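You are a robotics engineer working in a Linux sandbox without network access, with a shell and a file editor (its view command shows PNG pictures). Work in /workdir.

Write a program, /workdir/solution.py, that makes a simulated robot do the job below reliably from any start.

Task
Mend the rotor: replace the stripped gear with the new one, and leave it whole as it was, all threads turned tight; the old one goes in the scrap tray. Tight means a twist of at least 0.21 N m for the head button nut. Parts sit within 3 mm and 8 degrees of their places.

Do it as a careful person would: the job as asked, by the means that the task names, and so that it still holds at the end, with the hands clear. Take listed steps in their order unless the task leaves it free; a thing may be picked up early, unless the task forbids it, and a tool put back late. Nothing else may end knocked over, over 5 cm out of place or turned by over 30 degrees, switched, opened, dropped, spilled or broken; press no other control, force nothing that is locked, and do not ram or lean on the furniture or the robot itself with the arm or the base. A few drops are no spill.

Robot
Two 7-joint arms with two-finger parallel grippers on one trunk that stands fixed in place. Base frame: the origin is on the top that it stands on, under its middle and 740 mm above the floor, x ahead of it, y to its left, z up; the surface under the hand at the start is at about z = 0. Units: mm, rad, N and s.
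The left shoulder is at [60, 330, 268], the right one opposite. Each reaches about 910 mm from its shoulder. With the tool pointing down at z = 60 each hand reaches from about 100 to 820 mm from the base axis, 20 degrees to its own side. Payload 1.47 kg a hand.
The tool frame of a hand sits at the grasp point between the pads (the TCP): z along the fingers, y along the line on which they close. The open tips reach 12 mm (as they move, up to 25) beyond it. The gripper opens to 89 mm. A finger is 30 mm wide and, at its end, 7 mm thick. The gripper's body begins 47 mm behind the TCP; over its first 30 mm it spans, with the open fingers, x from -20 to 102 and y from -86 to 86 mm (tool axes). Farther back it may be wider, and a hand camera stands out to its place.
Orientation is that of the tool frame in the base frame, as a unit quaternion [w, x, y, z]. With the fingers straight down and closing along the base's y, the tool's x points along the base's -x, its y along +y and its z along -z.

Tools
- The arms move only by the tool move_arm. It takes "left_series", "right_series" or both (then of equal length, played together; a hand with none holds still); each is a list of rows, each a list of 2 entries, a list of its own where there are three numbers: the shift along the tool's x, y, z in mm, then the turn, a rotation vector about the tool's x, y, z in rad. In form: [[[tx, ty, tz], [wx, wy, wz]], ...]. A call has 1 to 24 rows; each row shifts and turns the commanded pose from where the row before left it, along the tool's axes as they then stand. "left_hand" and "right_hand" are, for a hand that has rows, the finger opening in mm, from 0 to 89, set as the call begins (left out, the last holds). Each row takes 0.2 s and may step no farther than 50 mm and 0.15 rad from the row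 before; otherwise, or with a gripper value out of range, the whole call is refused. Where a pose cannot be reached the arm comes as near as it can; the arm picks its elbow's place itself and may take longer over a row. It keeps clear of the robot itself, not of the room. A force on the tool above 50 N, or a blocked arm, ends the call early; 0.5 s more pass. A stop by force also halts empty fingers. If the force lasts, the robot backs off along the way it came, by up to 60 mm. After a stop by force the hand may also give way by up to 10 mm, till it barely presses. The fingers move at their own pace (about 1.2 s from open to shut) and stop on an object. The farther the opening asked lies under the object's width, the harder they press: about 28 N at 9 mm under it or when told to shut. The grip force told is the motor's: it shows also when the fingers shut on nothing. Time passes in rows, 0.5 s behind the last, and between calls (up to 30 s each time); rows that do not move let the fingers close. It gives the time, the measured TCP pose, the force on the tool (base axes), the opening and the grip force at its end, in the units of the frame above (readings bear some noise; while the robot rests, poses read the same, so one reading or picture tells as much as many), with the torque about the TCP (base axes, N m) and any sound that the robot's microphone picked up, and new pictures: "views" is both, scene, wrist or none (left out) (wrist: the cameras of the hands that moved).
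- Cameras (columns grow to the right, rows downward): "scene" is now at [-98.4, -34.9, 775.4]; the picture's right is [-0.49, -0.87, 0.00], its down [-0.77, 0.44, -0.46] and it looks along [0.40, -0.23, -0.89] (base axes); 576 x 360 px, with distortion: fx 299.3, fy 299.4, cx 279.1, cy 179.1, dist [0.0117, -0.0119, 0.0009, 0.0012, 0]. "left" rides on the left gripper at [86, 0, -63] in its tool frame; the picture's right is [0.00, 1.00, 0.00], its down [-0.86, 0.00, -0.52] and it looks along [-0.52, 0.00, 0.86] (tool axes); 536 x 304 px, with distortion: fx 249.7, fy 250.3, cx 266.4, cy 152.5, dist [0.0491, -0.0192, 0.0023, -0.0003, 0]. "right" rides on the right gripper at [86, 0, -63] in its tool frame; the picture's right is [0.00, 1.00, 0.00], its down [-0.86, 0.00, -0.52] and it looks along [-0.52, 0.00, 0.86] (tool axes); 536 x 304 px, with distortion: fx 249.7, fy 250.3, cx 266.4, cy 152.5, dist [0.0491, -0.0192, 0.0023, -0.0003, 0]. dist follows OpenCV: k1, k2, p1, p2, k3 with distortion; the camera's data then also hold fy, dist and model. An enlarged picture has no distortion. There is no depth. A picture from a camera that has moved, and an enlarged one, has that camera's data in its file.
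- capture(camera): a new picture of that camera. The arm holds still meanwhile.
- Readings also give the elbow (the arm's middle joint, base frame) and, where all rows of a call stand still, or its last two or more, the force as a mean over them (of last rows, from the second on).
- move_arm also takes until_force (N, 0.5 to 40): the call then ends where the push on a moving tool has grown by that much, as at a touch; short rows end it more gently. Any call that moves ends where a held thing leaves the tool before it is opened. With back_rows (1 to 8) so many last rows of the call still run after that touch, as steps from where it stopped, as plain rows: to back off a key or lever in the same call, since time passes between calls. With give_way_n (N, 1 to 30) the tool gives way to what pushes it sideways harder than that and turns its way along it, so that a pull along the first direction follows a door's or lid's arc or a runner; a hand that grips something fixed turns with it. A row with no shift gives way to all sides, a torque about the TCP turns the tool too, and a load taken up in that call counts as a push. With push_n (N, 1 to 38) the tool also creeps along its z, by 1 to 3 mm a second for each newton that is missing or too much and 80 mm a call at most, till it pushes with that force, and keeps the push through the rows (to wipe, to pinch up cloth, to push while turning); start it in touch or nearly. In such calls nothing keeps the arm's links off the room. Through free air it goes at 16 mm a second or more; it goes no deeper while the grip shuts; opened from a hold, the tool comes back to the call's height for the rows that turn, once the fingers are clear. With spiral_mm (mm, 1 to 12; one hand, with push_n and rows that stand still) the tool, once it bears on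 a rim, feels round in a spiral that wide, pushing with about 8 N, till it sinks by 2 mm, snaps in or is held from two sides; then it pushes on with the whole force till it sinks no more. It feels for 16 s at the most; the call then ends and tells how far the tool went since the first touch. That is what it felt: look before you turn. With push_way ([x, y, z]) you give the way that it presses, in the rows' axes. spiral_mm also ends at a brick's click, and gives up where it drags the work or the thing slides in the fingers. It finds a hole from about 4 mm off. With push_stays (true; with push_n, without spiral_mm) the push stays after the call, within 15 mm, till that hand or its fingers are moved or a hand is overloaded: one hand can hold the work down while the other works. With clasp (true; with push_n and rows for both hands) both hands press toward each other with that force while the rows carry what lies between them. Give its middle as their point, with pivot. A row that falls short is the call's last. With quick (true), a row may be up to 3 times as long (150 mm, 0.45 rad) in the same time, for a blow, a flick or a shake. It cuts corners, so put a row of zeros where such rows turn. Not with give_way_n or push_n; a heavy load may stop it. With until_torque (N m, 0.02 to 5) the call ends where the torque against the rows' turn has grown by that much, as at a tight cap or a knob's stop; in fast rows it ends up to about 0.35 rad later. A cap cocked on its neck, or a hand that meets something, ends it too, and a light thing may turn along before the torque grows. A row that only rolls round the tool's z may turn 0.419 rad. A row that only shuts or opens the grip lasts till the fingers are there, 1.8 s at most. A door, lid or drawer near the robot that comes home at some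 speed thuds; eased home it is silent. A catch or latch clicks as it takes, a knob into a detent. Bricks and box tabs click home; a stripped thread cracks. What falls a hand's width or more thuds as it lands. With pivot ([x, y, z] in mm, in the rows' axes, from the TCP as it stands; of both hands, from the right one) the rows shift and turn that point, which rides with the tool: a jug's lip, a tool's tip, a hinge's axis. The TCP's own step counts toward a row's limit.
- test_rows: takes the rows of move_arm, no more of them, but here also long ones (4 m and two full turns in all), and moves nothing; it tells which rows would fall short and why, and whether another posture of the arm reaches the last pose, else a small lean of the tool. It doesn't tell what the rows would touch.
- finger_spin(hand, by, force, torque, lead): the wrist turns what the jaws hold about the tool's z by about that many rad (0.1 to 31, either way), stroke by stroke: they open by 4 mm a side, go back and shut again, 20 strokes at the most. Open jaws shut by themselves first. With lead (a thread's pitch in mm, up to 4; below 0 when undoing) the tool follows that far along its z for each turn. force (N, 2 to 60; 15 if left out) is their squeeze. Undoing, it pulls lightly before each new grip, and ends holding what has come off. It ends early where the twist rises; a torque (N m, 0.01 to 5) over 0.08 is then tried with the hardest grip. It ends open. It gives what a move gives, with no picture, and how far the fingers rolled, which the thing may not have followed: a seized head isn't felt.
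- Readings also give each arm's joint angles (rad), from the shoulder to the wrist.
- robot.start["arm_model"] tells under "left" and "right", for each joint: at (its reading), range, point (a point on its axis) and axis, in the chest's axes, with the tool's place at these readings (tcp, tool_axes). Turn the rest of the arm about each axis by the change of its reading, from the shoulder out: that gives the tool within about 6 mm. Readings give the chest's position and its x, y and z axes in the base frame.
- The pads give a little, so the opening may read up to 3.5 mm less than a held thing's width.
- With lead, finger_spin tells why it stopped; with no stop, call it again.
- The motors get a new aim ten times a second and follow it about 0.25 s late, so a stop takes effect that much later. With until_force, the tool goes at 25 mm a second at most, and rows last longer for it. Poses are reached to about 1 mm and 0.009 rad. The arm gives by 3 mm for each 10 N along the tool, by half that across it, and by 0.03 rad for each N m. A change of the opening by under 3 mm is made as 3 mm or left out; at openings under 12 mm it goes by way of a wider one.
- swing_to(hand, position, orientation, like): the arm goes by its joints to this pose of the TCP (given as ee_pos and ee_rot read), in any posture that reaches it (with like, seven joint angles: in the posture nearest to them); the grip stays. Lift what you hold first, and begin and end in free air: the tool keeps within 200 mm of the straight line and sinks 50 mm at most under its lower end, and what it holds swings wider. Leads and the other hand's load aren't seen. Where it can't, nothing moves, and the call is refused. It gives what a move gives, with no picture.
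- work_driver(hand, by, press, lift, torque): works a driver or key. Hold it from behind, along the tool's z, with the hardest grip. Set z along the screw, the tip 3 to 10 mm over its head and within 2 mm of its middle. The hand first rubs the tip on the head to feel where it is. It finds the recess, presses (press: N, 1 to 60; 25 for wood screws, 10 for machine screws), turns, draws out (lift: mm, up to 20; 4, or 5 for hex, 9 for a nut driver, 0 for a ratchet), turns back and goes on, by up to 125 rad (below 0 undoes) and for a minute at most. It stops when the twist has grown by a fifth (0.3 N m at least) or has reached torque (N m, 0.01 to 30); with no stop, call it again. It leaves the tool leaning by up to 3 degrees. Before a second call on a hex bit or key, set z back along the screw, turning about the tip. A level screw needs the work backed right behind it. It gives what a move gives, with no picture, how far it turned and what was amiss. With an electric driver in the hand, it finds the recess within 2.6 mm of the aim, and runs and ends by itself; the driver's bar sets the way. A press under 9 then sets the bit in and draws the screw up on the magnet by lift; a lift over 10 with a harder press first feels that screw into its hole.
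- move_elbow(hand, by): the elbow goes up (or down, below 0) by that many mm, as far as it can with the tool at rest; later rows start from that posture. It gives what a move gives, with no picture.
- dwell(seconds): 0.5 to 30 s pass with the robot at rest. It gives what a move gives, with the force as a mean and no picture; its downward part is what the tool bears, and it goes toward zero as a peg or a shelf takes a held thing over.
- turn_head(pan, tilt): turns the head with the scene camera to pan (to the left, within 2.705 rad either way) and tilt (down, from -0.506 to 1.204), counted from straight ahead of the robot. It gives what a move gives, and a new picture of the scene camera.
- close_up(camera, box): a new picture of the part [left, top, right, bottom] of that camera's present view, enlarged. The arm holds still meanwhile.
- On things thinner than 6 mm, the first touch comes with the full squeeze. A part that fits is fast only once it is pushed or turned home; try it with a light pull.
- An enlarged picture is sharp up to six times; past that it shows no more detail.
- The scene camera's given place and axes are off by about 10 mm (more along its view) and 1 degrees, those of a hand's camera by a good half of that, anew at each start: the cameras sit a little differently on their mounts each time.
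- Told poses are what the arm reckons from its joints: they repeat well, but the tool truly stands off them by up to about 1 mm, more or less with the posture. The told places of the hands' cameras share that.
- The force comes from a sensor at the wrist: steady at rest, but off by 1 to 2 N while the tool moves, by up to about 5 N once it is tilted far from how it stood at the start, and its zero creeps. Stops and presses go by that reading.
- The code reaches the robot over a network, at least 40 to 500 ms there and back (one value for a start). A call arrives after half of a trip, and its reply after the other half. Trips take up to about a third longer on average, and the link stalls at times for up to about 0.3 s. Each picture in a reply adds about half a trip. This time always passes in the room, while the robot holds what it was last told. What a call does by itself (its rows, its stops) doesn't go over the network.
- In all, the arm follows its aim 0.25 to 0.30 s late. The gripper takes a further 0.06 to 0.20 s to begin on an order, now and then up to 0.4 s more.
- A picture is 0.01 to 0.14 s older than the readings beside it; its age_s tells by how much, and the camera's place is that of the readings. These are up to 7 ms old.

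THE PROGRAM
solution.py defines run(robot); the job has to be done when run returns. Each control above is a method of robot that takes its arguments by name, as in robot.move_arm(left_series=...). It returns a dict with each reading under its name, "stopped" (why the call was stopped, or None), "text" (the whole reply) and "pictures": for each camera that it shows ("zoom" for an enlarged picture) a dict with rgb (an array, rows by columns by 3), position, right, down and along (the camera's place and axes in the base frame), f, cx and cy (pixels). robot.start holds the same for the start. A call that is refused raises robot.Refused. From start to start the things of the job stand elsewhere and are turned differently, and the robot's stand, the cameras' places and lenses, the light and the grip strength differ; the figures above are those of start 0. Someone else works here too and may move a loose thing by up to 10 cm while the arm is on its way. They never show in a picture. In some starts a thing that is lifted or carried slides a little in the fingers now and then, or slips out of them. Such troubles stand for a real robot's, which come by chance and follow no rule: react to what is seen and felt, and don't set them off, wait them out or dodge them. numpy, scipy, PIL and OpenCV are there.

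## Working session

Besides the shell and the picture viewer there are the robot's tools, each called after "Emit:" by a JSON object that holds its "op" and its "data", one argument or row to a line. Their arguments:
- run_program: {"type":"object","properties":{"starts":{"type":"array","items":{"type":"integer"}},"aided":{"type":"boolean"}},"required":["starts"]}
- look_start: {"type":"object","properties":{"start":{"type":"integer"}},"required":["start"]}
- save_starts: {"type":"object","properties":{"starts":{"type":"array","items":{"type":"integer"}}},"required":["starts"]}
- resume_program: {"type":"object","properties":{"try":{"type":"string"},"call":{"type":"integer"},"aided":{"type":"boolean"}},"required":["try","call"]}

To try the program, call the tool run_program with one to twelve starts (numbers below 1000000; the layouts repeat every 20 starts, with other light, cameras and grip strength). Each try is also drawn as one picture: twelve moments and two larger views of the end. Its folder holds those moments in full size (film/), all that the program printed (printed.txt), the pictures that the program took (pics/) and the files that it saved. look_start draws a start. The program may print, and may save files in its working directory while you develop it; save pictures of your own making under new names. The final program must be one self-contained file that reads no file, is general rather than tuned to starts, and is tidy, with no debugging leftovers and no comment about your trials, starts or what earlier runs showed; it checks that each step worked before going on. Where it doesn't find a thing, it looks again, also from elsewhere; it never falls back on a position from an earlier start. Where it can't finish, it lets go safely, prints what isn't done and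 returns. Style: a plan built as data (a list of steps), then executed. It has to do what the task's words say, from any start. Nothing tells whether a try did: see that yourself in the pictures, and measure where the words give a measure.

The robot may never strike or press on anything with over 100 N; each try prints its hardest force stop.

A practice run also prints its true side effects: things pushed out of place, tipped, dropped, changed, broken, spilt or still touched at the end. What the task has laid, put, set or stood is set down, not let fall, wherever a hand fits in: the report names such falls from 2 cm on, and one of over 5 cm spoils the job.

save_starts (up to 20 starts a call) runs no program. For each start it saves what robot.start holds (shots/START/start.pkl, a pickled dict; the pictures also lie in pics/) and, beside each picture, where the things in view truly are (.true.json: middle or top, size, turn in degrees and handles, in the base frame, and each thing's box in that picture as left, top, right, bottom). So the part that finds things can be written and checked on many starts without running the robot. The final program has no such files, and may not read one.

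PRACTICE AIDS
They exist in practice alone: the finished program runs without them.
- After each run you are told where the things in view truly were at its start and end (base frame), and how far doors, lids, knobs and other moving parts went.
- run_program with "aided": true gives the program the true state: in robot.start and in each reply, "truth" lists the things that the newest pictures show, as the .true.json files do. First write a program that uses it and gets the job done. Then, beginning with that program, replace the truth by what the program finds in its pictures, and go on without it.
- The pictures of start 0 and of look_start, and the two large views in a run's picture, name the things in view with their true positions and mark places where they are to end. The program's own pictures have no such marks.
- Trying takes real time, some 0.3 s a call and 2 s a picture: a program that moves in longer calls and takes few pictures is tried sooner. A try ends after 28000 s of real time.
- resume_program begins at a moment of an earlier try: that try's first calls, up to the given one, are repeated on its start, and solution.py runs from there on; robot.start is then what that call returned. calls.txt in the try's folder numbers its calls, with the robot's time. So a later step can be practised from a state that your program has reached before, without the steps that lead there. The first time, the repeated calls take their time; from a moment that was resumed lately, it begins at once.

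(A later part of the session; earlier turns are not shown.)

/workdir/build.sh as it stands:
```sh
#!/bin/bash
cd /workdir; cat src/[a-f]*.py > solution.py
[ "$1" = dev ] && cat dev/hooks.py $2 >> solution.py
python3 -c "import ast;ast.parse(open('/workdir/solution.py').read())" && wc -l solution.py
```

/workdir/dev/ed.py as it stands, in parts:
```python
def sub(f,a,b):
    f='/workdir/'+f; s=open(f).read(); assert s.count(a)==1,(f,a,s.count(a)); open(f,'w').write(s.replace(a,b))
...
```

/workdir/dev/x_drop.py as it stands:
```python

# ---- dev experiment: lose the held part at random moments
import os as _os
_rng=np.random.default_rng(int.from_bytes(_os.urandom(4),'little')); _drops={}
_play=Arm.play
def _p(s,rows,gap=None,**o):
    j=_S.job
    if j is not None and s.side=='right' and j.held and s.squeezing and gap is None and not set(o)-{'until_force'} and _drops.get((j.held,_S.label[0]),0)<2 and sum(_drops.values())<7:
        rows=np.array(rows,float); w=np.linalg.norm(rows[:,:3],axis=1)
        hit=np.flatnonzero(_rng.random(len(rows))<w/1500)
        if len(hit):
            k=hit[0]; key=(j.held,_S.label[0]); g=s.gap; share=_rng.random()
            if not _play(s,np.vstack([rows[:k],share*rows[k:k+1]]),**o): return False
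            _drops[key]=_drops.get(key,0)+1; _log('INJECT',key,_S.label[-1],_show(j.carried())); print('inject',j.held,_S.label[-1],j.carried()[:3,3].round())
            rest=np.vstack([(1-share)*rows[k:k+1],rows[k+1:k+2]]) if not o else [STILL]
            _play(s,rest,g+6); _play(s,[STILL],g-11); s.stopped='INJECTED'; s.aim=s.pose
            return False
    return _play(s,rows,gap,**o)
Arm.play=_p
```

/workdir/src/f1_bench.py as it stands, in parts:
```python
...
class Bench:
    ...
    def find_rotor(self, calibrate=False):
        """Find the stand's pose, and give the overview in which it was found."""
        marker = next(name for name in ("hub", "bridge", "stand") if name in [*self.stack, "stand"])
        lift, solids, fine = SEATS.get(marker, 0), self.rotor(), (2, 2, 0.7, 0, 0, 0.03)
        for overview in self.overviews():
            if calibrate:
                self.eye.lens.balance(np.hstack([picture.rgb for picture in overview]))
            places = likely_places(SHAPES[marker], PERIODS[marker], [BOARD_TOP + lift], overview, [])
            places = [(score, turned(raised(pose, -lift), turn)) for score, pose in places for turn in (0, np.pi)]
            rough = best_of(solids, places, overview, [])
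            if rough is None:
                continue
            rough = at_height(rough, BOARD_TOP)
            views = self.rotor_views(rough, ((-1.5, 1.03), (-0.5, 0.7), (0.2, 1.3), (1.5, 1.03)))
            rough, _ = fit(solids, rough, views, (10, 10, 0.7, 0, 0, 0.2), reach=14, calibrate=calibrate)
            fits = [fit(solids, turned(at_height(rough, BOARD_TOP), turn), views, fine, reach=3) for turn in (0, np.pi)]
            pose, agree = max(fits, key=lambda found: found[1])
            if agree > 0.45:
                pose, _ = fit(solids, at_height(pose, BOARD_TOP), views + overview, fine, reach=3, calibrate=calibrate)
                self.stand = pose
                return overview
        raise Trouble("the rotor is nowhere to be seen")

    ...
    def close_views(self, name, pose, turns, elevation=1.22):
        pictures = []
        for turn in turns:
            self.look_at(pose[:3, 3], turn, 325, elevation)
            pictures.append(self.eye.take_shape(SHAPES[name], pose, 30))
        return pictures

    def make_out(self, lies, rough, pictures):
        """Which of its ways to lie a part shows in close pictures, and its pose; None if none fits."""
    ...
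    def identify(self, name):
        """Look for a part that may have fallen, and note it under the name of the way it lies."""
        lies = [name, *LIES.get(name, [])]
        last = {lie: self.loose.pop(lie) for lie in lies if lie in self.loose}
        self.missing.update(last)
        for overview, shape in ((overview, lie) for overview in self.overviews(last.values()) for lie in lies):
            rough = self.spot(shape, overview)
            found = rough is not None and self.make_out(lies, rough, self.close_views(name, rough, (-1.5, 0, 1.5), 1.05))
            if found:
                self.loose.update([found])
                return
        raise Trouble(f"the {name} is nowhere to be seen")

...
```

```bash
cd /workdir && cat src/f2_hands.py
```

```text
# ---------------------------------------------------------------- handling

@dataclass
class Grasp:
    """A way to hold a part: its width there and the tool's pose in the part's frame, with angles in degrees.

    tips is the height of the finger tips over the part's foot. Only a proper grasp serves to mount the
    part or to tip it over; the others are for getting it out of a tight spot.
    """

    width: float
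    tips: float
    heading: float = 0.0
    dip: float = 0.0
    lean: float = 0.0
    along: float = 0.0
    proper: bool = True

    @cached_property
    def tools(self):
        heading, dip, lean = np.radians((self.heading, self.dip, self.lean))
        tool = (frame((self.along, 0, self.tips), (lean, 0, 0)) @ pointing_down(heading, dip)
                @ frame((-9 * bool(dip), 0, -tip_reach(self.width))))
        return [tool, upright(0, 0, 0, np.pi) @ tool]


# The first grasp of each part is the usual one. Low parts are taken aslant, so that the mast passes
# beside the gripper's body.
HUB_ENDS = [Grasp(width, 3, along=side * along, proper=False) for width, along in ((18, 33), (15.4, 63))
            for side in (-1, 1)]
GRASPS = {
    "nut": [Grasp(32, 4.5)],
    "hub": [Grasp(24, 3), Grasp(24, 3, along=10), Grasp(24, 3, along=-10), Grasp(24, 13.5), *HUB_ENDS],
    "driver": [Grasp(31, 2.5), Grasp(24, 2.5, 65, proper=False)],
    "swashplate": [Grasp(44, 6.5, -90), *[Grasp(15.4, 18.7, heading, proper=False) for heading in range(0, 180, 30)]],
    "bridge": [Grasp(30, 1.8, along=-35), Grasp(30, 1.8, along=-50),
               *[Grasp(30, 1.8, along=along, proper=False) for along in (28, 45)]],
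    "collar": [Grasp(21, 4.8, -90, dip=32), Grasp(21, 3, proper=False)],
    "old gear": [Grasp(27.3, 13, -90, dip=32), Grasp(27.3, 11, proper=False)],
    "new gear": [Grasp(27.3, 13, -90, dip=32), Grasp(27.3, 11, proper=False)],
    "nut on its side": [Grasp(16, 11), Grasp(32, 11, 90, proper=False)],
    "nut on its back": [Grasp(32, 4.8, dip=32), Grasp(32, 4.5, proper=False)],
    "hub on its side": [Grasp(20, 12), *HUB_ENDS],
    "hub on its back": [*[Grasp(18, 6, lean=15, along=along) for along in (33, -33)], Grasp(24, 3, proper=False),
                        *HUB_ENDS],
    "driver on its side": [Grasp(14, 11)],
    "driver on its back": [Grasp(31, 4.8, dip=32), Grasp(31, 2.5, proper=False), Grasp(24, 2.5, -65, proper=False)],
    "swashplate on its side": [Grasp(22, 16)],
    "swashplate on its back": [Grasp(44, 12, dip=32), Grasp(44, 12, proper=False)],
    "collar on its side": [Grasp(13.5, 10), Grasp(21, 6, 90, proper=False)],
}
for grasps in GRASPS.values():  # close by its shoulder, the hand only gets down aslant
    grasps += [replace(grasp, tips=grasp.tips + 2, dip=28, proper=False) for grasp in grasps if not grasp.dip]

# The turns, in degrees about a lying part's own axes, that tip it on toward standing upright.
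TIPS = {lie: [(-50, 0, 0)] if lie.endswith("side") else [(0, 90, 0), (0, -90, 0)] for lie in sum(LIES.values(), [])}
TIPS["hub on its back"] = [(70, 0, 0), (-70, 0, 0)]
WIDE, NARROW, LOOSE = 14.0, 8.0, 4.0  # how much the open fingers have to spare
CARRYING = 28.0  # the length of a row with a part in the fingers
LOW = 52.0  # the height at which a carried part clears all the loose ones
ROUND = ("nut", "collar", "old gear", "new gear", "nut on its back", "swashplate on its back")


class Handler(Bench):
    """Takes parts up and puts them down."""

    def __init__(self, robot):
        super().__init__(robot)
        self.grasp = None
        self.failed = []  # tool poses that were tried since the last grasp or release that went well

    def room(self, *without, more=()):
        return Room(placed(self.things(*without)) + list(more), self.board, self.clutter)

    def usual_tool(self, name):
        """The tool's pose in a part's frame, from the side that is easier on the wrist at the mast."""
        return min(GRASPS[name][0].tools, key=lambda tool: abs(self.arm.wrist(self.seat(name) @ tool)))

    def serves(self, name, grasp, tool):
        return grasp.proper and (name in TIPS or self.arm.strain(self.seat(name) @ tool) < 1)

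    def ranked_grasps(self, name):
        """Ways to take a loose part, best first: its pose turned within its symmetry, grasp, tool pose, opening."""
        room = self.room(name, *["tray"] * (name == "old gear"))
        turns = np.arange(0, 6.2, PERIODS[name] or np.pi / 12) if name in ROUND else [0]
        floor = carry(self.loose[name], corners(SHAPES[name]))[:, 2].min()
        options = []
        for (rank, grasp), turn in product(enumerate(GRASPS[name]), turns):
            pose = turned(self.loose[name], turn)
            for tool, spare in product(grasp.tools, (WIDE, NARROW)):
                hand = carry(pose @ tool, hand_points(grasp.width + spare))
                lift = max(floor + 1.3 - hand[:, 2].min(), 0)
                goal = raised(pose @ tool, lift)
                cost = (0.3 * rank + 0.6 * (spare == NARROW) + 0.5 * lift + 2 * (not self.serves(name, grasp, tool))
                        + 0.4 * self.arm.strain(goal) + 0.3 * abs(self.arm.wrist(goal))
                        + 0.5 * abs(self.arm.wrist(self.seat(name) @ tool))
                        + 15 * sum(alike(goal, other) for other in self.failed))
                if lift < 6:
                    merit = min(room.around(hand + lift * UP), 7) - cost
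                    options.append((merit, pose, grasp, goal, grasp.width + spare))
        return [option[1:] for option in sorted(options, key=lambda option: -option[0])]

    def reaches(self, goal):
        return self.arm.manages(self.arm.above(self.arm.aim), self.arm.above(goal), raised(goal, 45), goal)

    def best_grasp(self, name):
        for pose, grasp, goal, opening in self.ranked_grasps(name)[:16]:
            if self.reaches(goal):
                return pose, grasp, goal, opening
        raise Trouble(f"the {name} is out of reach")

    def free_spot(self, name):
        """A pose on the board where the held part and the hand have room, now and when it is fetched."""
        more = []
        if "new gear" in self.loose:
            more = [(block("plain", (62, 108), (-24, 24), (-95, -47)), self.ranked_grasps("new gear")[0][2])]
        room, margin, tool = self.room(more=more), board_margin(self.board), inverse(self.hold)
        uses = [(tool, self.grasp)]
        if not (name in TIPS and self.grasp.proper):
            uses.append((self.usual_tool(name), GRASPS[name][0]))
        hand = np.concatenate([carry(pose, hand_points(grasp.width + WIDE)) for pose, grasp in uses])
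        hand[:, 2] = hand[:, 2].clip(2)
        spots = GRID[::3, ::3][margin[::3, ::3] > 20]
        spots = np.c_[spots, np.full(len(spots), BOARD_TOP)]
        own, other = (np.linalg.norm(spots[:, :2] - self.arm.shoulder * (1, side), axis=1) for side in (1, -1))
        usable = (room.around(spots[:, None] + 2 * UP) > 14) & (np.minimum(own, other) > ELBOW_ROOM)
        spots, crowding = spots[usable], 0.05 * (290 - own[usable]).clip(0)
        foot, forearm, options = foot_points(name), carry(tool, [(0, 0, -250)]) - 50 * UP, []
        for heading in np.pi + np.radians(np.arange(-90, 181, 15)):
            way = upright(0, 0, 0, heading - heading_of(tool))
            feet = spots[:, None] + carry(way, foot)
            space = np.min([room.around(feet), margin[cells(feet)].min(1) + 6,
                            room.around(spots[:, None] + carry(way, hand))], axis=0)
            if name in TIPS:  # the hand then lies nearly flat, with the forearm low behind it
                space = np.minimum(space, room.around(spots[:, None] + carry(way, forearm)) - 120)
            stretch = np.linalg.norm((spots + carry(way @ tool, (0, 0, -250)))[:, :2] - self.arm.shoulder, axis=1)
            merit = (np.minimum(space, 26 if name in TIPS else 18) + 0.01 * spots @ (1, 0.6, 0) - crowding
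                     - 0.06 * (np.abs(stretch - 425) - 165).clip(0))
            for index in np.argsort(-merit)[:60]:
                pose = frame(spots[index]) @ way
                wrist = max(abs(self.arm.wrist(pose @ use)) for use, _ in uses)
                if space[index] > 5 and wrist < 1.8 and self.arm.strain(raised(pose @ tool, 55)) < 1:
                    options.append((merit[index] - 0.2 * wrist - 6 * (wrist > 1.4), pose))
        tried = [goal @ self.hold for goal in self.failed]
        for _, pose in sorted(options, key=lambda option: -option[0]):
            if len(tried) < 20 and all(distance(pose, other) > 40 or abs(yaw_between(pose, other)) > 0.4
                                       for other in tried):
                if self.reaches(pose @ tool):
                    self.failed.append(pose @ tool)
                    return pose
                tried.append(pose)
        raise Trouble(f"there is no room for the {name}")

    def check_grip(self):
        if not self.arm.squeezing:
            raise Trouble(f"the {self.held} has slipped from the fingers")

    def check_hold(self):
        """See whether the part has slid or turned in the fingers, and allow for it; false if it is not made out."""
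        self.check_grip()
        name, believed = self.held, self.carried()
        picture = self.eye.take_shape(SHAPES[name], believed, 8)
        picture.load = []
        slack = (1, 1, 5, 0, 0.1 * (name == "bridge"), 0.1 * (name == "new gear"))
        pose, agree = fit(SHAPES[name], believed, [picture], slack, reach=8)
        if name == "swashplate" and self.grasp.proper:
            pose = pin_turned(pose, [picture], 0.6)
        if pose is None or agree < 0.4:
            return False
        change = inverse(believed) @ pose
        slide, (_, pitch, turn) = change[2, 3], turn_of(change)
        if slide < -2:
            self.hold = self.hold @ frame((0, 0, slide), (0, pitch, 0))
        if abs(turn) > 0.02:
            self.hold = turned(self.hold, turn)
        return True

    def carry_to(self, goal):
        """Carry the held part to a tool pose as low as it can pass, so that it would not fall far."""
        self.arm.lift_elbow()
        room, lifts = self.room(), np.arange(0, 160, 8)
        points = np.concatenate([carry(self.hold, foot_points(self.held)), hand_points(self.arm.gap)])
        path = self.arm.line(self.arm.aim, at_height(goal, self.arm.aim[2, 3]), 20)
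        path = [raised(tool, LOW - carry(tool, points)[:, 2].min()) for tool in path]
        path[1:-1] = map(self.arm.within_reach, path[1:-1])
        tight = [room.around(carry(tool, points) + (lifts[:, None, None] - 8) * UP) < 20 for tool in path]
        heights = maximum_filter1d([(lifts[blocked] + 8).max(initial=0) for blocked in tight], 3)
        heights = np.minimum(np.maximum.accumulate(heights), np.maximum.accumulate(heights[::-1])[::-1])
        path = [raised(tool, height) for tool, height in zip(path, heights)]
        self.arm.move(goal, CARRYING, [path[0], *map(self.arm.within_reach, path[1:-1]), path[-1]])

    def close_on(self, name, grasp, fixed=False):
        (self.arm.grip_fixed if fixed else self.arm.grip)(grasp.width - 11)
        if not self.arm.squeezing or abs(self.arm.gap - grasp.width + 0.5) > 3:
            raise Trouble(f"the fingers did not find the {name}")
        self.grasp = grasp

    def let_go(self):
        self.arm.grip(self.grasp.width + WIDE - 2)
        self.held, self.failed = None, []

    def reach_down(self, name, goal):
        touched = self.arm.feel(goal, 5)
        if distance(self.arm.pose, goal) > (2.5 if touched else 4):
            raise Trouble(f"the fingers did not get down to the {name}")
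        if touched:
            self.arm.go(raised(self.arm.aim, 1.5))

    def over_mast(self, name, tool, gap=None):
        """Go above a part's seat, with the rotor seen to be in its place."""
        if self.held:
            self.carry_to(at_height(self.seat(name) @ tool, CRUISE))
        else:
            self.arm.travel(at_height(self.seat(name) @ tool, CRUISE), gap)
        if not self.rotor_in_place():
            self.find_rotor()
            self.arm.travel(at_height(self.seat(name) @ tool, CRUISE), gap)

    def take_off(self, name):
        grasp, tool = GRASPS[name][0], self.usual_tool(name)
        self.over_mast(name, at_height(self.stack[name], 0) @ tool, gap=grasp.width + WIDE)
        self.reach_down(name, self.stand @ self.stack[name] @ tool)
        self.close_on(name, grasp, fixed=True)
        self.held, self.hold = name, inverse(self.arm.pose) @ self.stand @ self.stack.pop(name)
        self.draw_off()

    def draw_off(self):
        """Lift the held part off the mast, easing it where it binds."""
        clear = self.arm.pose[2, 3] + self.stand[2, 3] + MAST_TOP + 10 - self.carried()[2, 3]
        for _ in range(8):
            bound = self.arm.pose[2, 3] < clear - 2 and self.arm.feel(at_height(self.arm.aim, clear), 9)
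            if not bound:
                return
            self.arm.play([STILL] * 4, give_way_n=1)
            self.check_grip()
        raise Trouble(f"the {self.held} binds on the mast")

    def pick_up(self, name):
        self.locate(name)
        pose, grasp, goal, opening = self.best_grasp(name)
        self.failed.append(goal)
        across = goal[:3, 1]
        self.arm.travel(frame(45 * (UP - across[2] * across)) @ goal, opening)
        if not self.still_there(name):
            raise Trouble(f"the {name} is no longer where it was")
        self.reach_down(name, goal)
        if not self.still_there(name):
            raise Trouble(f"the {name} is no longer where it was")
        self.close_on(name, grasp)
        self.failed.clear()
        off = inverse(self.arm.pose) @ goal
        self.held, self.hold = name, frame(off[:3, 3] * (1, 0, 1), turn_of(off) * (0, 1, 0)) @ inverse(goal) @ pose
        del self.loose[name]
        self.arm.move(raised(self.arm.aim, 20), step=10)
        self.check_grip()

    def get_hold(self, name):
        if name in self.stack:
            self.take_off(name)
        elif name in self.loose:
            self.pick_up(name)

    def set_down(self, pose):
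        """Lower the held part until it stands at the pose, and let go of it."""
        name = self.held
        self.carry_to(raised(pose @ inverse(self.hold), LOW - BOARD_TOP))
        doubt = 5 if self.check_hold() else 25
        goal = pose @ inverse(self.hold)
        touched = self.arm.land(goal, 30, 2.5)
        self.check_grip()
        if not touched:
            raise Trouble(f"there is nothing under the {name}")
        if self.arm.pose[2, 3] > goal[2, 3] + doubt:  # something is in the way, or the part hangs lower than it seems
            self.hold = inverse(self.arm.pose) @ at_height(self.carried(), pose[2, 3])
            raise Trouble(f"the {name} touched down too early")
        self.loose[name] = upright(*self.carried()[:2, 3], pose[2, 3], yaw_of(self.carried()))
        self.let_go()
        self.arm.move(raised(self.arm.aim, 40), step=20)
        if not self.still_there(name):
            self.locate(name)

    def take_properly(self, name):
        """Take a part in a grasp that serves for what is to come, putting it down in between where need be."""
        for _ in range(4):
            if self.held:
                self.set_down(self.free_spot(name))
            self.get_hold(name)
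            if self.serves(name, self.grasp, inverse(self.hold)):
                return
        raise Trouble(f"there is no good grasp on the {name}")

    def tilt_hold(self):
        """Reckon the held part's foot to lie where it will be once the part is tipped past its balance."""
        name, tool = self.held, inverse(self.hold)
        tilt = min((frame(turn=np.radians(turn)) for turn in TIPS[name]), key=lambda tilt: (tilt @ tool)[2, 2])
        tilt = centred(SHAPES[name], tilt)
        lowest = carry(tilt @ tool, hand_points(self.grasp.width))[:, 2].min()
        self.hold = self.hold @ inverse(raised(tilt, max(-lowest, 0)))

    def leave(self):
        """Lower the held part onto a free spot and draw the fingers back, leaving it to settle by itself."""
        goal = self.free_spot(self.held) @ inverse(self.hold)
        self.carry_to(raised(goal, LOW - BOARD_TOP))
        self.arm.feel(raised(goal, -5), 3)
        self.arm.grip(self.grasp.width + LOOSE)
        self.loose[self.held], self.held, self.failed = self.carried(), None, []
        self.arm.move(self.arm.aim @ frame((0, 0, -30)), step=4)

    def stand_up(self, name):
        """Tip a part that has fallen over until it stands upright."""
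        for _ in range(6):
            lies = [lie for lie in LIES.get(name, []) if lie in self.loose]
            if not lies:
                return
            self.take_properly(lies[0])
            self.tilt_hold()
            self.leave()
            along_fingers = self.arm.pose[:3, 2]
            self.identify(name)
            pose = self.loose.get("nut on its side")  # looks much the same from both ends
            if lies[0] == "nut on its back" and pose is not None and pose[:3, 1] @ along_fingers > 0:
                self.loose["nut on its side"] = turned(pose, np.pi)
        raise Trouble(f"the {name} does not come to stand upright")

    def above_seat(self):
        return self.carried()[2, 3] - self.seat(self.held)[2, 3]

    def slide_on(self, name, rest=0.0):
        """Thread the held part onto the mast until it bears, rest above its seat."""
        self.over_mast(name, inverse(self.hold))
        self.check_hold()
        self.arm.move(raised(self.seat(name), MAST_TOP + 10 - SEATS[name]) @ inverse(self.hold))
        wiggle = {"bridge": 0.02, "swashplate": 0.045, "hub": 0.045}.get(name, 0.0)
        for turn in (0, 0, 1, -1, 2, -2):
            if self.above_seat() < MAST_TOP - SEATS[name] + 5:
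                line = turned(self.seat(name), turn * wiggle) @ inverse(self.hold)
                self.arm.feel(at_height(line, self.arm.pose[2, 3] + 4), 8)
            if self.sink(name, rest):
                return
        raise Trouble(f"the {name} does not go down to its seat")

    def sink(self, name, rest):
        """Lower the held part on the mast, feeling round wherever it catches; true if it got all the way."""
        for _ in range(6):
            before = self.above_seat()
            touched = self.arm.land(raised(self.arm.aim, rest - before), rest + 5, 4)
            self.check_grip()
            if not touched:
                raise Trouble(f"the {name} missed the mast")
            if self.above_seat() > rest + 2.2:
                at_tip = SEATS[name] + self.above_seat() > MAST_TOP - 16
                self.arm.press([STILL] * 4, 4, spiral_mm=4 if at_tip else 2)
                self.check_grip()
            if self.above_seat() < rest + 2.2 or self.above_seat() > before - 1:
                break
        return self.above_seat() < rest + (4 if name == "nut" else 7)
```

```bash
cd /workdir && cat src/f3_job.py; cat dev/hooks.py; cat dev/lg.sh dev/ed.py
```

```text
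# ---------------------------------------------------------------- the job

PITCH = 0.8
STROKE = 4.0
LEAD = PITCH * STROKE / (2 * np.pi)
THREAD = 5.0  # how far above its seat the nut rests before it is turned
TIGHT = 0.21
TIGHTEN_TO = 0.30
TRIES = 12


class Job(Handler):
    """The steps. Each can be begun again from wherever its part has got to."""

    def __init__(self, robot):
        super().__init__(robot)
        self.idle = Arm(robot, "left")

    def get_ready(self):
        idle, aside = self.idle, np.array([250.0, 540.0, 420.0])
        idle.move(at_height(idle.aim, max(idle.aim[2, 3], 400)))
        idle.move(frame(aside) @ pointing_down(idle.easy_heading(aside) + idle.wrist(idle.aim)))
        self.arm.unwind(self.lookout(*LOOKOUTS[0]))

    def survey(self):
        pictures = self.find_rotor(calibrate=True)
        for name in ("tray", "new gear"):
            pose = self.spot(name, pictures)
            if pose is None:
                self.search_for(name)
            else:
                self.loose[name] = pose
        board = SHAPES["board"]
        self.board = best_of(board, likely_places(board, np.pi, [0], pictures, []), pictures, self.in_view())
        if self.board is None:
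            raise Trouble("the board is nowhere to be seen")
        self.clutter = clutter_in(pictures, self.board, self.things())

    def nut_tool(self, rise, wrist):
        """The tool's pose on the nut, rise above its seat, with the wrist turned so far."""
        place = self.seat("nut")[:3, 3] + rise * UP
        return upright(*place, self.arm.easy_heading(place) + wrist) @ GRASPS["nut"][0].tools[0]

    def grip_nut(self, rise, wrist):
        """Take a fresh grip on the nut, coming down to it first if the hand is elsewhere."""
        grasp = GRASPS["nut"][0]
        if distance(self.arm.pose, self.nut_tool(rise, wrist)) > 12:
            self.over_mast("nut", inverse(self.seat("nut")) @ self.nut_tool(0, wrist), gap=grasp.width + WIDE)
            self.reach_down("nut", self.nut_tool(rise, wrist))
        else:
            self.arm.grip(grasp.width + 10)
            self.arm.roll(self.arm.wrist(self.arm.pose) - wrist)
            self.arm.move(self.nut_tool(rise, wrist))
        self.close_on("nut", grasp, fixed=True)

    def nut_lifts(self):
        return not self.arm.feel(raised(self.arm.aim, 6), 4)

    def nut_rise(self):
        return min(self.stack["nut"][2, 3] - SEATS["nut"], THREAD)

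    def unscrew(self, name):
        if name not in self.stack:
            return
        for stroke in range(20):
            rise = min(self.nut_rise() + stroke * LEAD, THREAD)
            self.grip_nut(rise, -STROKE / 2)
            self.arm.roll(-STROKE, -LEAD)
            if rise > 3 and self.nut_lifts() and self.arm.squeezing:
                self.held, self.hold = name, inverse(self.grasp.tools[0])
                del self.stack[name]
                return
        raise Trouble("the nut does not come off")

    def set_aside(self, name):
        self.get_hold(name)
        self.set_down(self.free_spot(name))

    def scrap(self, name):
        if not self.held:
            self.locate("tray")
        self.get_hold(name)
        room, tool = self.room("tray"), inverse(self.hold)
        hand = carry(tool, hand_points(self.grasp.width + WIDE))
        places = [turned(raised(self.loose["tray"], TRAY_FLOOR), turn) for turn in np.arange(24) * np.pi / 12]
        places = [pose for pose in places if self.arm.strain(pose @ tool) < 1]
        if not places:
            raise Trouble("the tray is out of reach")
        merits = [min(room.around(carry(pose, hand)), 20) - abs(self.arm.wrist(pose @ tool)) for pose in places]
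        self.set_down(places[np.argmax(merits)])
        if not self.scrapped(name):
            raise Trouble(f"the {name} is not in the tray")

    def scrapped(self, name):
        self.locate("tray")
        self.locate(name)
        return distance(self.loose[name], self.loose["tray"]) < 25 and lean_of(self.loose[name]) < 0.1

    def mount(self, name):
        self.take_properly(name)
        self.slide_on(name)
        if name == "new gear" and self.check_hold() and abs(yaw_between(self.carried(), self.stand)) > 0.04:
            self.arm.feel(raised(self.seat(name), self.above_seat() + 2) @ inverse(self.hold), 8)
            self.sink(name, 0)
        self.let_go()
        self.stack[name] = frame(SEATS[name] * UP)
        self.arm.move(raised(self.arm.aim, 20), step=10)
        self.arm.rise()
        if not self.sits_right(name):
            if not self.find_on_mast(name) or not self.on_its_seat(name, self.stand @ self.stack[name]):
                raise Trouble(f"the {name} does not sit right")

    def start_thread(self, name):
        """Set the nut on the mast and turn it until it holds."""
        if name in self.stack:
            self.unscrew(name)
        self.take_properly(name)
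        self.hold = turned(self.hold, self.arm.wrist(self.seat(name) @ inverse(self.hold)) - STROKE / 2)
        self.slide_on(name, rest=THREAD)
        for _ in range(3):
            self.arm.press([(0, 0, 0, 0, 0, STROKE / 10)] * 10, 3, until_torque=0.15)
            self.check_grip()
            if not self.nut_lifts():
                self.check_grip()
                self.held, self.stack[name] = None, frame((SEATS[name] + THREAD - LEAD) * UP)
                return
            self.arm.roll(self.arm.wrist(self.arm.pose) - STROKE / 2)
            self.sink(name, THREAD)
        raise Trouble("the nut does not catch its thread")

    def screw_down(self, name):
        if name not in self.stack:
            self.start_thread(name)
        for stroke in range(16):
            self.grip_nut(max(self.nut_rise() - stroke * LEAD, 0), STROKE / 2)
            if not self.arm.roll(STROKE, LEAD, until_torque=0.12):
                break
        self.let_go()
        self.arm.rise()
        if not self.find_on_mast(name):
            raise Trouble("the nut is not on the mast")
        if self.nut_rise() > 2:
            self.start_thread(name)
            raise Trouble("the nut did not run down its thread")

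    def tighten(self, name):
        for wrist in (1.0, 1.25, 0.9):
            self.grip_nut(0, wrist)
            twists, most = [], 0.0
            while len(twists) < 40 and most < TIGHTEN_TO:
                self.arm.play([(0, 0, 0, 0, 0, 0.035), STILL, STILL])
                twists.append(self.arm.twist)
                most = max(most, np.sum(twists[-4:]) / 4)
            if most > TIGHT + 0.04:
                self.let_go()
                self.arm.rise()
                print(f"The nut is tight at {most:.2f} N m.")
                return
        raise Trouble("the nut does not get tight")

    def inspect(self):
        views = self.rotor_views(self.stand, ((-0.5, 0.75), (0.7, 0.75)))
        if fit(self.rotor(), self.stand, views, (3, 3, 0.5, 0, 0, 0.03))[1] < 0.4:
            raise Trouble("the rotor does not look whole")
        if not self.scrapped("old gear"):
            self.scrap("old gear")

    def withdraw(self):
        self.arm.rise()
        self.arm.move(self.arm.within_reach(at_height(self.arm.aim, 330)), gap=89)

    def recover(self, name=None):
        """After trouble: get the hand clear, then find out afresh where things are."""
        self.arm.play([STILL] * 4)
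        if self.held and not self.arm.squeezing:
            self.loose[self.held], self.held = self.carried(), None
        if self.held and distance(self.carried(), at_height(self.stand, self.carried()[2, 3])) < 20:
            self.draw_off()
        elif self.arm.squeezing and not self.held:
            self.arm.grip(self.arm.gap + NARROW)
        self.arm.rise(step=20)
        if self.board is None:
            return
        if self.held in TIPS:
            self.leave()
        if name and not self.held and not self.find_on_mast(name):
            self.identify(name)
        self.look_round()
        self.stand_up(name)

    def attempt(self, action, *parts):
        """Do a step, beginning it again after trouble; true if it got done."""
        for tries in range(TRIES):
            try:
                if tries:
                    self.recover(*parts)
                getattr(self, action)(*parts)
                return True
            except (Trouble, self.arm.robot.Refused) as trouble:
                print(f"{' '.join([action, *parts])}: {trouble}")
        return False

    def give_up(self):
        """Put down what is in the fingers and take the hand away."""
        try:
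            if self.held:
                self.recover()
            if self.held:
                self.set_aside(self.held)
        except (Trouble, self.arm.robot.Refused):
            self.arm.feel(at_height(self.arm.aim, 20), 3)
        if self.arm.squeezing:
            self.arm.grip(self.arm.gap + NARROW)
        self.held = None
        self.attempt("withdraw")


PLAN = [
    ("get_ready",),
    ("survey",),
    ("unscrew", "nut"),
    ("set_aside", "nut"),
    ("set_aside", "hub"),
    ("set_aside", "driver"),
    ("set_aside", "swashplate"),
    ("set_aside", "bridge"),
    ("set_aside", "collar"),
    ("scrap", "old gear"),
    ("mount", "new gear"),
    ("mount", "collar"),
    ("mount", "bridge"),
    ("mount", "swashplate"),
    ("mount", "driver"),
    ("mount", "hub"),
    ("start_thread", "nut"),
    ("screw_down", "nut"),
    ("tighten", "nut"),
    ("inspect",),
    ("withdraw",),
]


def run(robot):
    job = Job(robot)
    for number, step in enumerate(PLAN):
        if not job.attempt(*step):
            job.give_up()
            print("Not done: " + "; ".join(" ".join(step) for step in PLAN[number:-1]) + ".")
            return
    print("The rotor is mended.")


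# ======================================================== DEV HOOKS (logging only)
import pickle as _pk, time as _tm, traceback as _tb
np.set_printoptions(suppress=True, linewidth=250)
_N = {'head button nut':'nut','rotor hub':'hub','swash driver':'driver','swashplate':'swashplate','bearing bridge':'bridge','shaft collar':'collar','stripped gear':'old gear','new gear':'new gear','scrap tray':'tray','mast stand':'stand','tail drive gear':'tail','rotor leaflet':'leaflet'}
_OFF = {'bridge':12.5,'swashplate':12}
class _S: truth={}; fresh=set(); n=0; t=0; depth=0; pics=0; job=None; raw={}; label=[]; cpu=_tm.process_time()
_f = open('log.txt','w',buffering=1)
def _log(*a): print(' '*_S.depth+' '.join(str(x) for x in a), file=_f)
def _show(T): return np.r_[T[:3,3],np.degrees(yaw_of(T)),np.degrees(lean_of(T))].round(1)
def _truth(rep):
    ts=rep.get('truth')
    if ts is None: return
    ts=ts['things'] if isinstance(ts,dict) else ts
    _S.fresh=set(); ch=[]
    for t in ts:
        if t['name'] in _N:
            n=_N[t['name']]; T=upright(*t['centre'][:2],t['foot_top_z'][0],np.radians(t['yaw']))@frame((0,-_OFF.get(n,0),0))
            old=_S.raw.get(n); _S.fresh.add(n)
            if old is None or np.abs(np.subtract(old['centre'],t['centre'])).max()>1.5 or abs(old['tilt']-t['tilt'])>1.5 or (n!='nut' and abs(old['yaw']-t['yaw'])>1.5):
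                ch.append(f"{n} {_show(T)[:4]} tilt {t['tilt']}"); _S.raw[n]=t
            _S.truth[n]=T
    if ch: _log('      ~', '; '.join(ch))
class _Proxy:
    def __init__(s,r): s.r=r; s.start=r.start; s.Refused=r.Refused; _truth(r.start)
    def __getattr__(s,name):
        def call(**kw):
            cpu=_tm.process_time()-_S.cpu
            try: rep=getattr(s.r,name)(**kw)
            except s.r.Refused as e: _log('REFUSED',name,e); raise
            _S.n+=1; _S.t=rep.get('time',_S.t)
            opts={k:(round(v,2) if isinstance(v,float) else v) for k,v in kw.items() if 'series' not in k and k not in('push_way','box','position','orientation','like')}
            if 'right_ee_pos' in rep and name!='close_up':
                h='left' if 'left_series' in kw else 'right'
                rows=np.array(kw.get(h+'_series',[[[0]*3]*2]))
                _log(f"#{_S.n} t{_S.t} {name[:5]}{'L' if h=='left' else ''} n{len(rows)} d{rows[:,0].sum(0).round(1)} w{rows[:,1].sum(0).round(2)} {opts or ''} p{rep[h+'_ee_pos']} F{rep[h+'_contact_force']} Mz{rep[h+'_moment'][2]} gap{rep[h+'_finger_gap']}/{rep[h+'_grasp_force']} q{np.round(rep[h+'_joint angles'],1).tolist()}".replace(', ',','), ('cpu%.1f'%cpu if cpu>1 else ''), 'STOP '+str(rep['stopped']) if rep['stopped'] else '')
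                known=('time','right joints allow','left joints allow','left_','right_','chest','head pan','truth','stopped')
                extra=[l for l in rep['text'].split('\n') if l and not l.startswith(known)]
                if extra: _log('      !',' | '.join(extra)[:400])
            else: _log(f"#{_S.n} t{_S.t} {name}", ('cpu%.1f'%cpu if cpu>1 else ''))
            _truth(rep); j=_S.job
            if j is not None and j.held and j.held in _S.fresh and 'right_ee_pos' in rep and name!='close_up':
                w,x,y,z=rep['right_ee_rot']; T=frame(rep['right_ee_pos'],Rotation.from_quat([x,y,z,w]).as_rotvec()); E=T@j.hold; G=_S.truth[j.held]
                d=T[:3,:3].T@(G[:3,3]-E[:3,3]); tl=_S.raw[j.held]['tilt']-np.degrees(lean_of(E)); dy=np.degrees(wrap(yaw_of(G)-yaw_of(E),2*np.pi if j.held=='swashplate' else PERIODS[j.held] or 1e-6))
                if np.abs(d).max()>2.4 or abs(tl)>2.4 or abs(dy)>2.4: _log('      DRIFT',j.held,d.round(1),'tilt %.0f yaw %.0f'%(tl,dy))
            _S.cpu=_tm.process_time()
            return rep
        return call
def _err(n,T):
    if ' on its' in n: b=n.split(' on its')[0]; return f"true {_S.raw[b]['centre']} {_S.raw[b]['yaw']} tilt {_S.raw[b]['tilt']}" if b in _S.raw else ''
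    if n not in _S.truth: return ''
    G=_S.truth[n]; return f"err {(T[:3,3]-G[:3,3]).round(1)} {np.degrees(wrap(yaw_of(T)-yaw_of(G),2*np.pi if n=='swashplate' else PERIODS[n] or 1e-6)):.1f}{'' if n in _S.fresh else ' (stale)'}"
def _fmt(x):
    if isinstance(x,np.ndarray): return _show(x) if x.shape==(4,4) else x.round(2) if x.size<8 else 'arr'
    if isinstance(x,(list,tuple)): return '('+','.join(str(_fmt(y)) for y in x[:4])+')'
    if isinstance(x,Grasp): return f'G{x.width}{"" if x.proper else "x"}'
    if isinstance(x,float): return round(x,2)
    if isinstance(x,(str,int,bool,np.bool_)) or x is None: return x
    return type(x).__name__
def _wrap(cls,name):
    f=getattr(cls,name)
    def g(s,*a,**k):
        _S.job=s; _log('>',name,*[_fmt(x) for x in a if not isinstance(x,list)]); _S.depth+=1; _S.label.append(name)
        try: r=f(s,*a,**k)
        except Exception as e:
            _log('RAISED',repr(e)); raise
        finally: _S.depth-=1; _S.label.pop()
        n=a[0] if a and isinstance(a[0],str) else None; more=''
        if name=='find_rotor': more=f"{_show(s.stand)} {_err('stand',s.stand)} mount {s.eye.lens.mount.round(3)}"
        elif n in s.loose and name in('locate','search_for','still_there'): more=f"{_show(s.loose[n])} {_err(n,s.loose[n])}"
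        elif name=='identify': more=' '.join(f"{k} {_show(v)} {_err(k,v)} T{_S.raw.get(n,{}).get('tilt')}" for k,v in s.loose.items() if k.startswith(n))
        elif name=='find_on_mast' and r: more=f"{_show(s.stack[n])} {_err(n,s.stand@s.stack[n])}"
        elif s.held: more=f"held {s.held} {_show(s.arm.pose@s.hold)} {_err(s.held,s.arm.pose@s.hold)}"
        if r is not None or more: _log('<',name,'' if r is None else _fmt(r),more)
        return r
    setattr(cls,name,g)
for _c in (Bench,Handler,Job):
  for _n,_v in list(vars(_c).items()):
    if callable(_v) and not _n.startswith('_') and _n not in('seat','rotor','things','in_view','room','usual_tool','overviews','above_seat','look_at','rotor_views','nut_tool','grip_nut','nut_rise','carried','attempt','check_grip','close_on','on_its_seat','serves','ranked_grasps','floor_under','load','reaches','close_views','lookout','look_from'): _wrap(_c,_n)
_take=Eye.take
def _t(s,points):
    p=_take(s,points); _S.pics+=1; j=_S.job; cpu=_tm.process_time()
    _log(f"   pic {_S.pics}")
    _pk.dump(dict(rgb=np.uint8(np.clip(p.rgb+.5,0,255)),focal=p.focal,centre=p.centre,told=p.told,tool=p.tool,gap=p.gap,mount=s.lens.mount,gains=s.lens.gains,truth=dict(_S.truth),raw=dict(_S.raw),fresh=_S.fresh,label=list(_S.label),call=_S.n,
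        state={k:getattr(j,k) for k in('stand','board','stack','loose','held','hold')}),open('p%03d.pkl'%_S.pics,'wb'))
    return p
Eye.take=_t
_fit=fit
def fit(solids,guess,pictures,*a,**k):
    pose,agree=_fit(solids,guess,pictures,*a,**k); d=inverse(guess)@pose
    _log(f"   fit {len(solids)}s/{len(pictures)}p agree {agree:.2f} d{d[:3,3].round(1)} w{np.degrees(turn_of(d)).round(1)} -> {_show(pose)}")
    return pose,agree
_sup=support
def support(solids,pose,*a):
    r=_sup(solids,pose,*a); _log('   support',[k for k,v in SHAPES.items() if v is solids],round(r),_show(pose)); return r
_run=run
def run(robot):
    try: _run(_Proxy(robot))
    except Exception:
        _log(_tb.format_exc()); print(_tb.format_exc()[-600:])
    _log('END t',_S.t); print('t',_S.t,'calls',_S.n,'pics',_S.pics)
#!/bin/bash
# lg.sh run from-regex nlines : compact log
awk -v p="$2" '$0~p{f=1} f' runs/$1/log.txt | grep -v '^ *pic' | grep -v '! right joints allow' | sed 's/^ *//; s/  */ /g; s/\[ /[/g; s/ \]/]/g; s/-0\. /0 /g; s/\. / /g; s/\.\]/]/g; s/move_ //; s/w\[-\?0 -\?0 -\?0\] //' | cut -c1-${4:-200} | head -${3:-60}
def sub(f,a,b):
    f='/workdir/'+f; s=open(f).read(); assert s.count(a)==1,(f,a,s.count(a)); open(f,'w').write(s.replace(a,b))
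def between(f,a,b,new):
    f='/workdir/'+f; s=open(f).read(); assert s.count(a)==1,(f,a,s.count(a)); i=s.index(a); j=s.index(b,i+1) if b else len(s); open(f,'w').write(s[:i]+new+s[j:])
```

```bash
cd /workdir && python3 - <<'E'
import sys; sys.path.insert(0,'dev')
from ed import *
sub('src/f1_bench.py','''            found = rough is not None and self.make_out(lies, rough, self.close_views(name, rough, (-1.5, 0, 1.5), 1.05))
            if found:
''','''            if rough is None:
                continue
            found = self.make_out(lies, rough, self.close_views(name, rough, (-1.5, 0, 1.5), 1.05))
            if found:
''')
E
awk 'length>120 {print FILENAME": "FNR}' src/*.py; ./build.sh dev dev/x_drop.py; ls runs | tail -5
```

```text
1800 solution.py
044_start108
044_start109
044_start110
044_start111
044_start112
```

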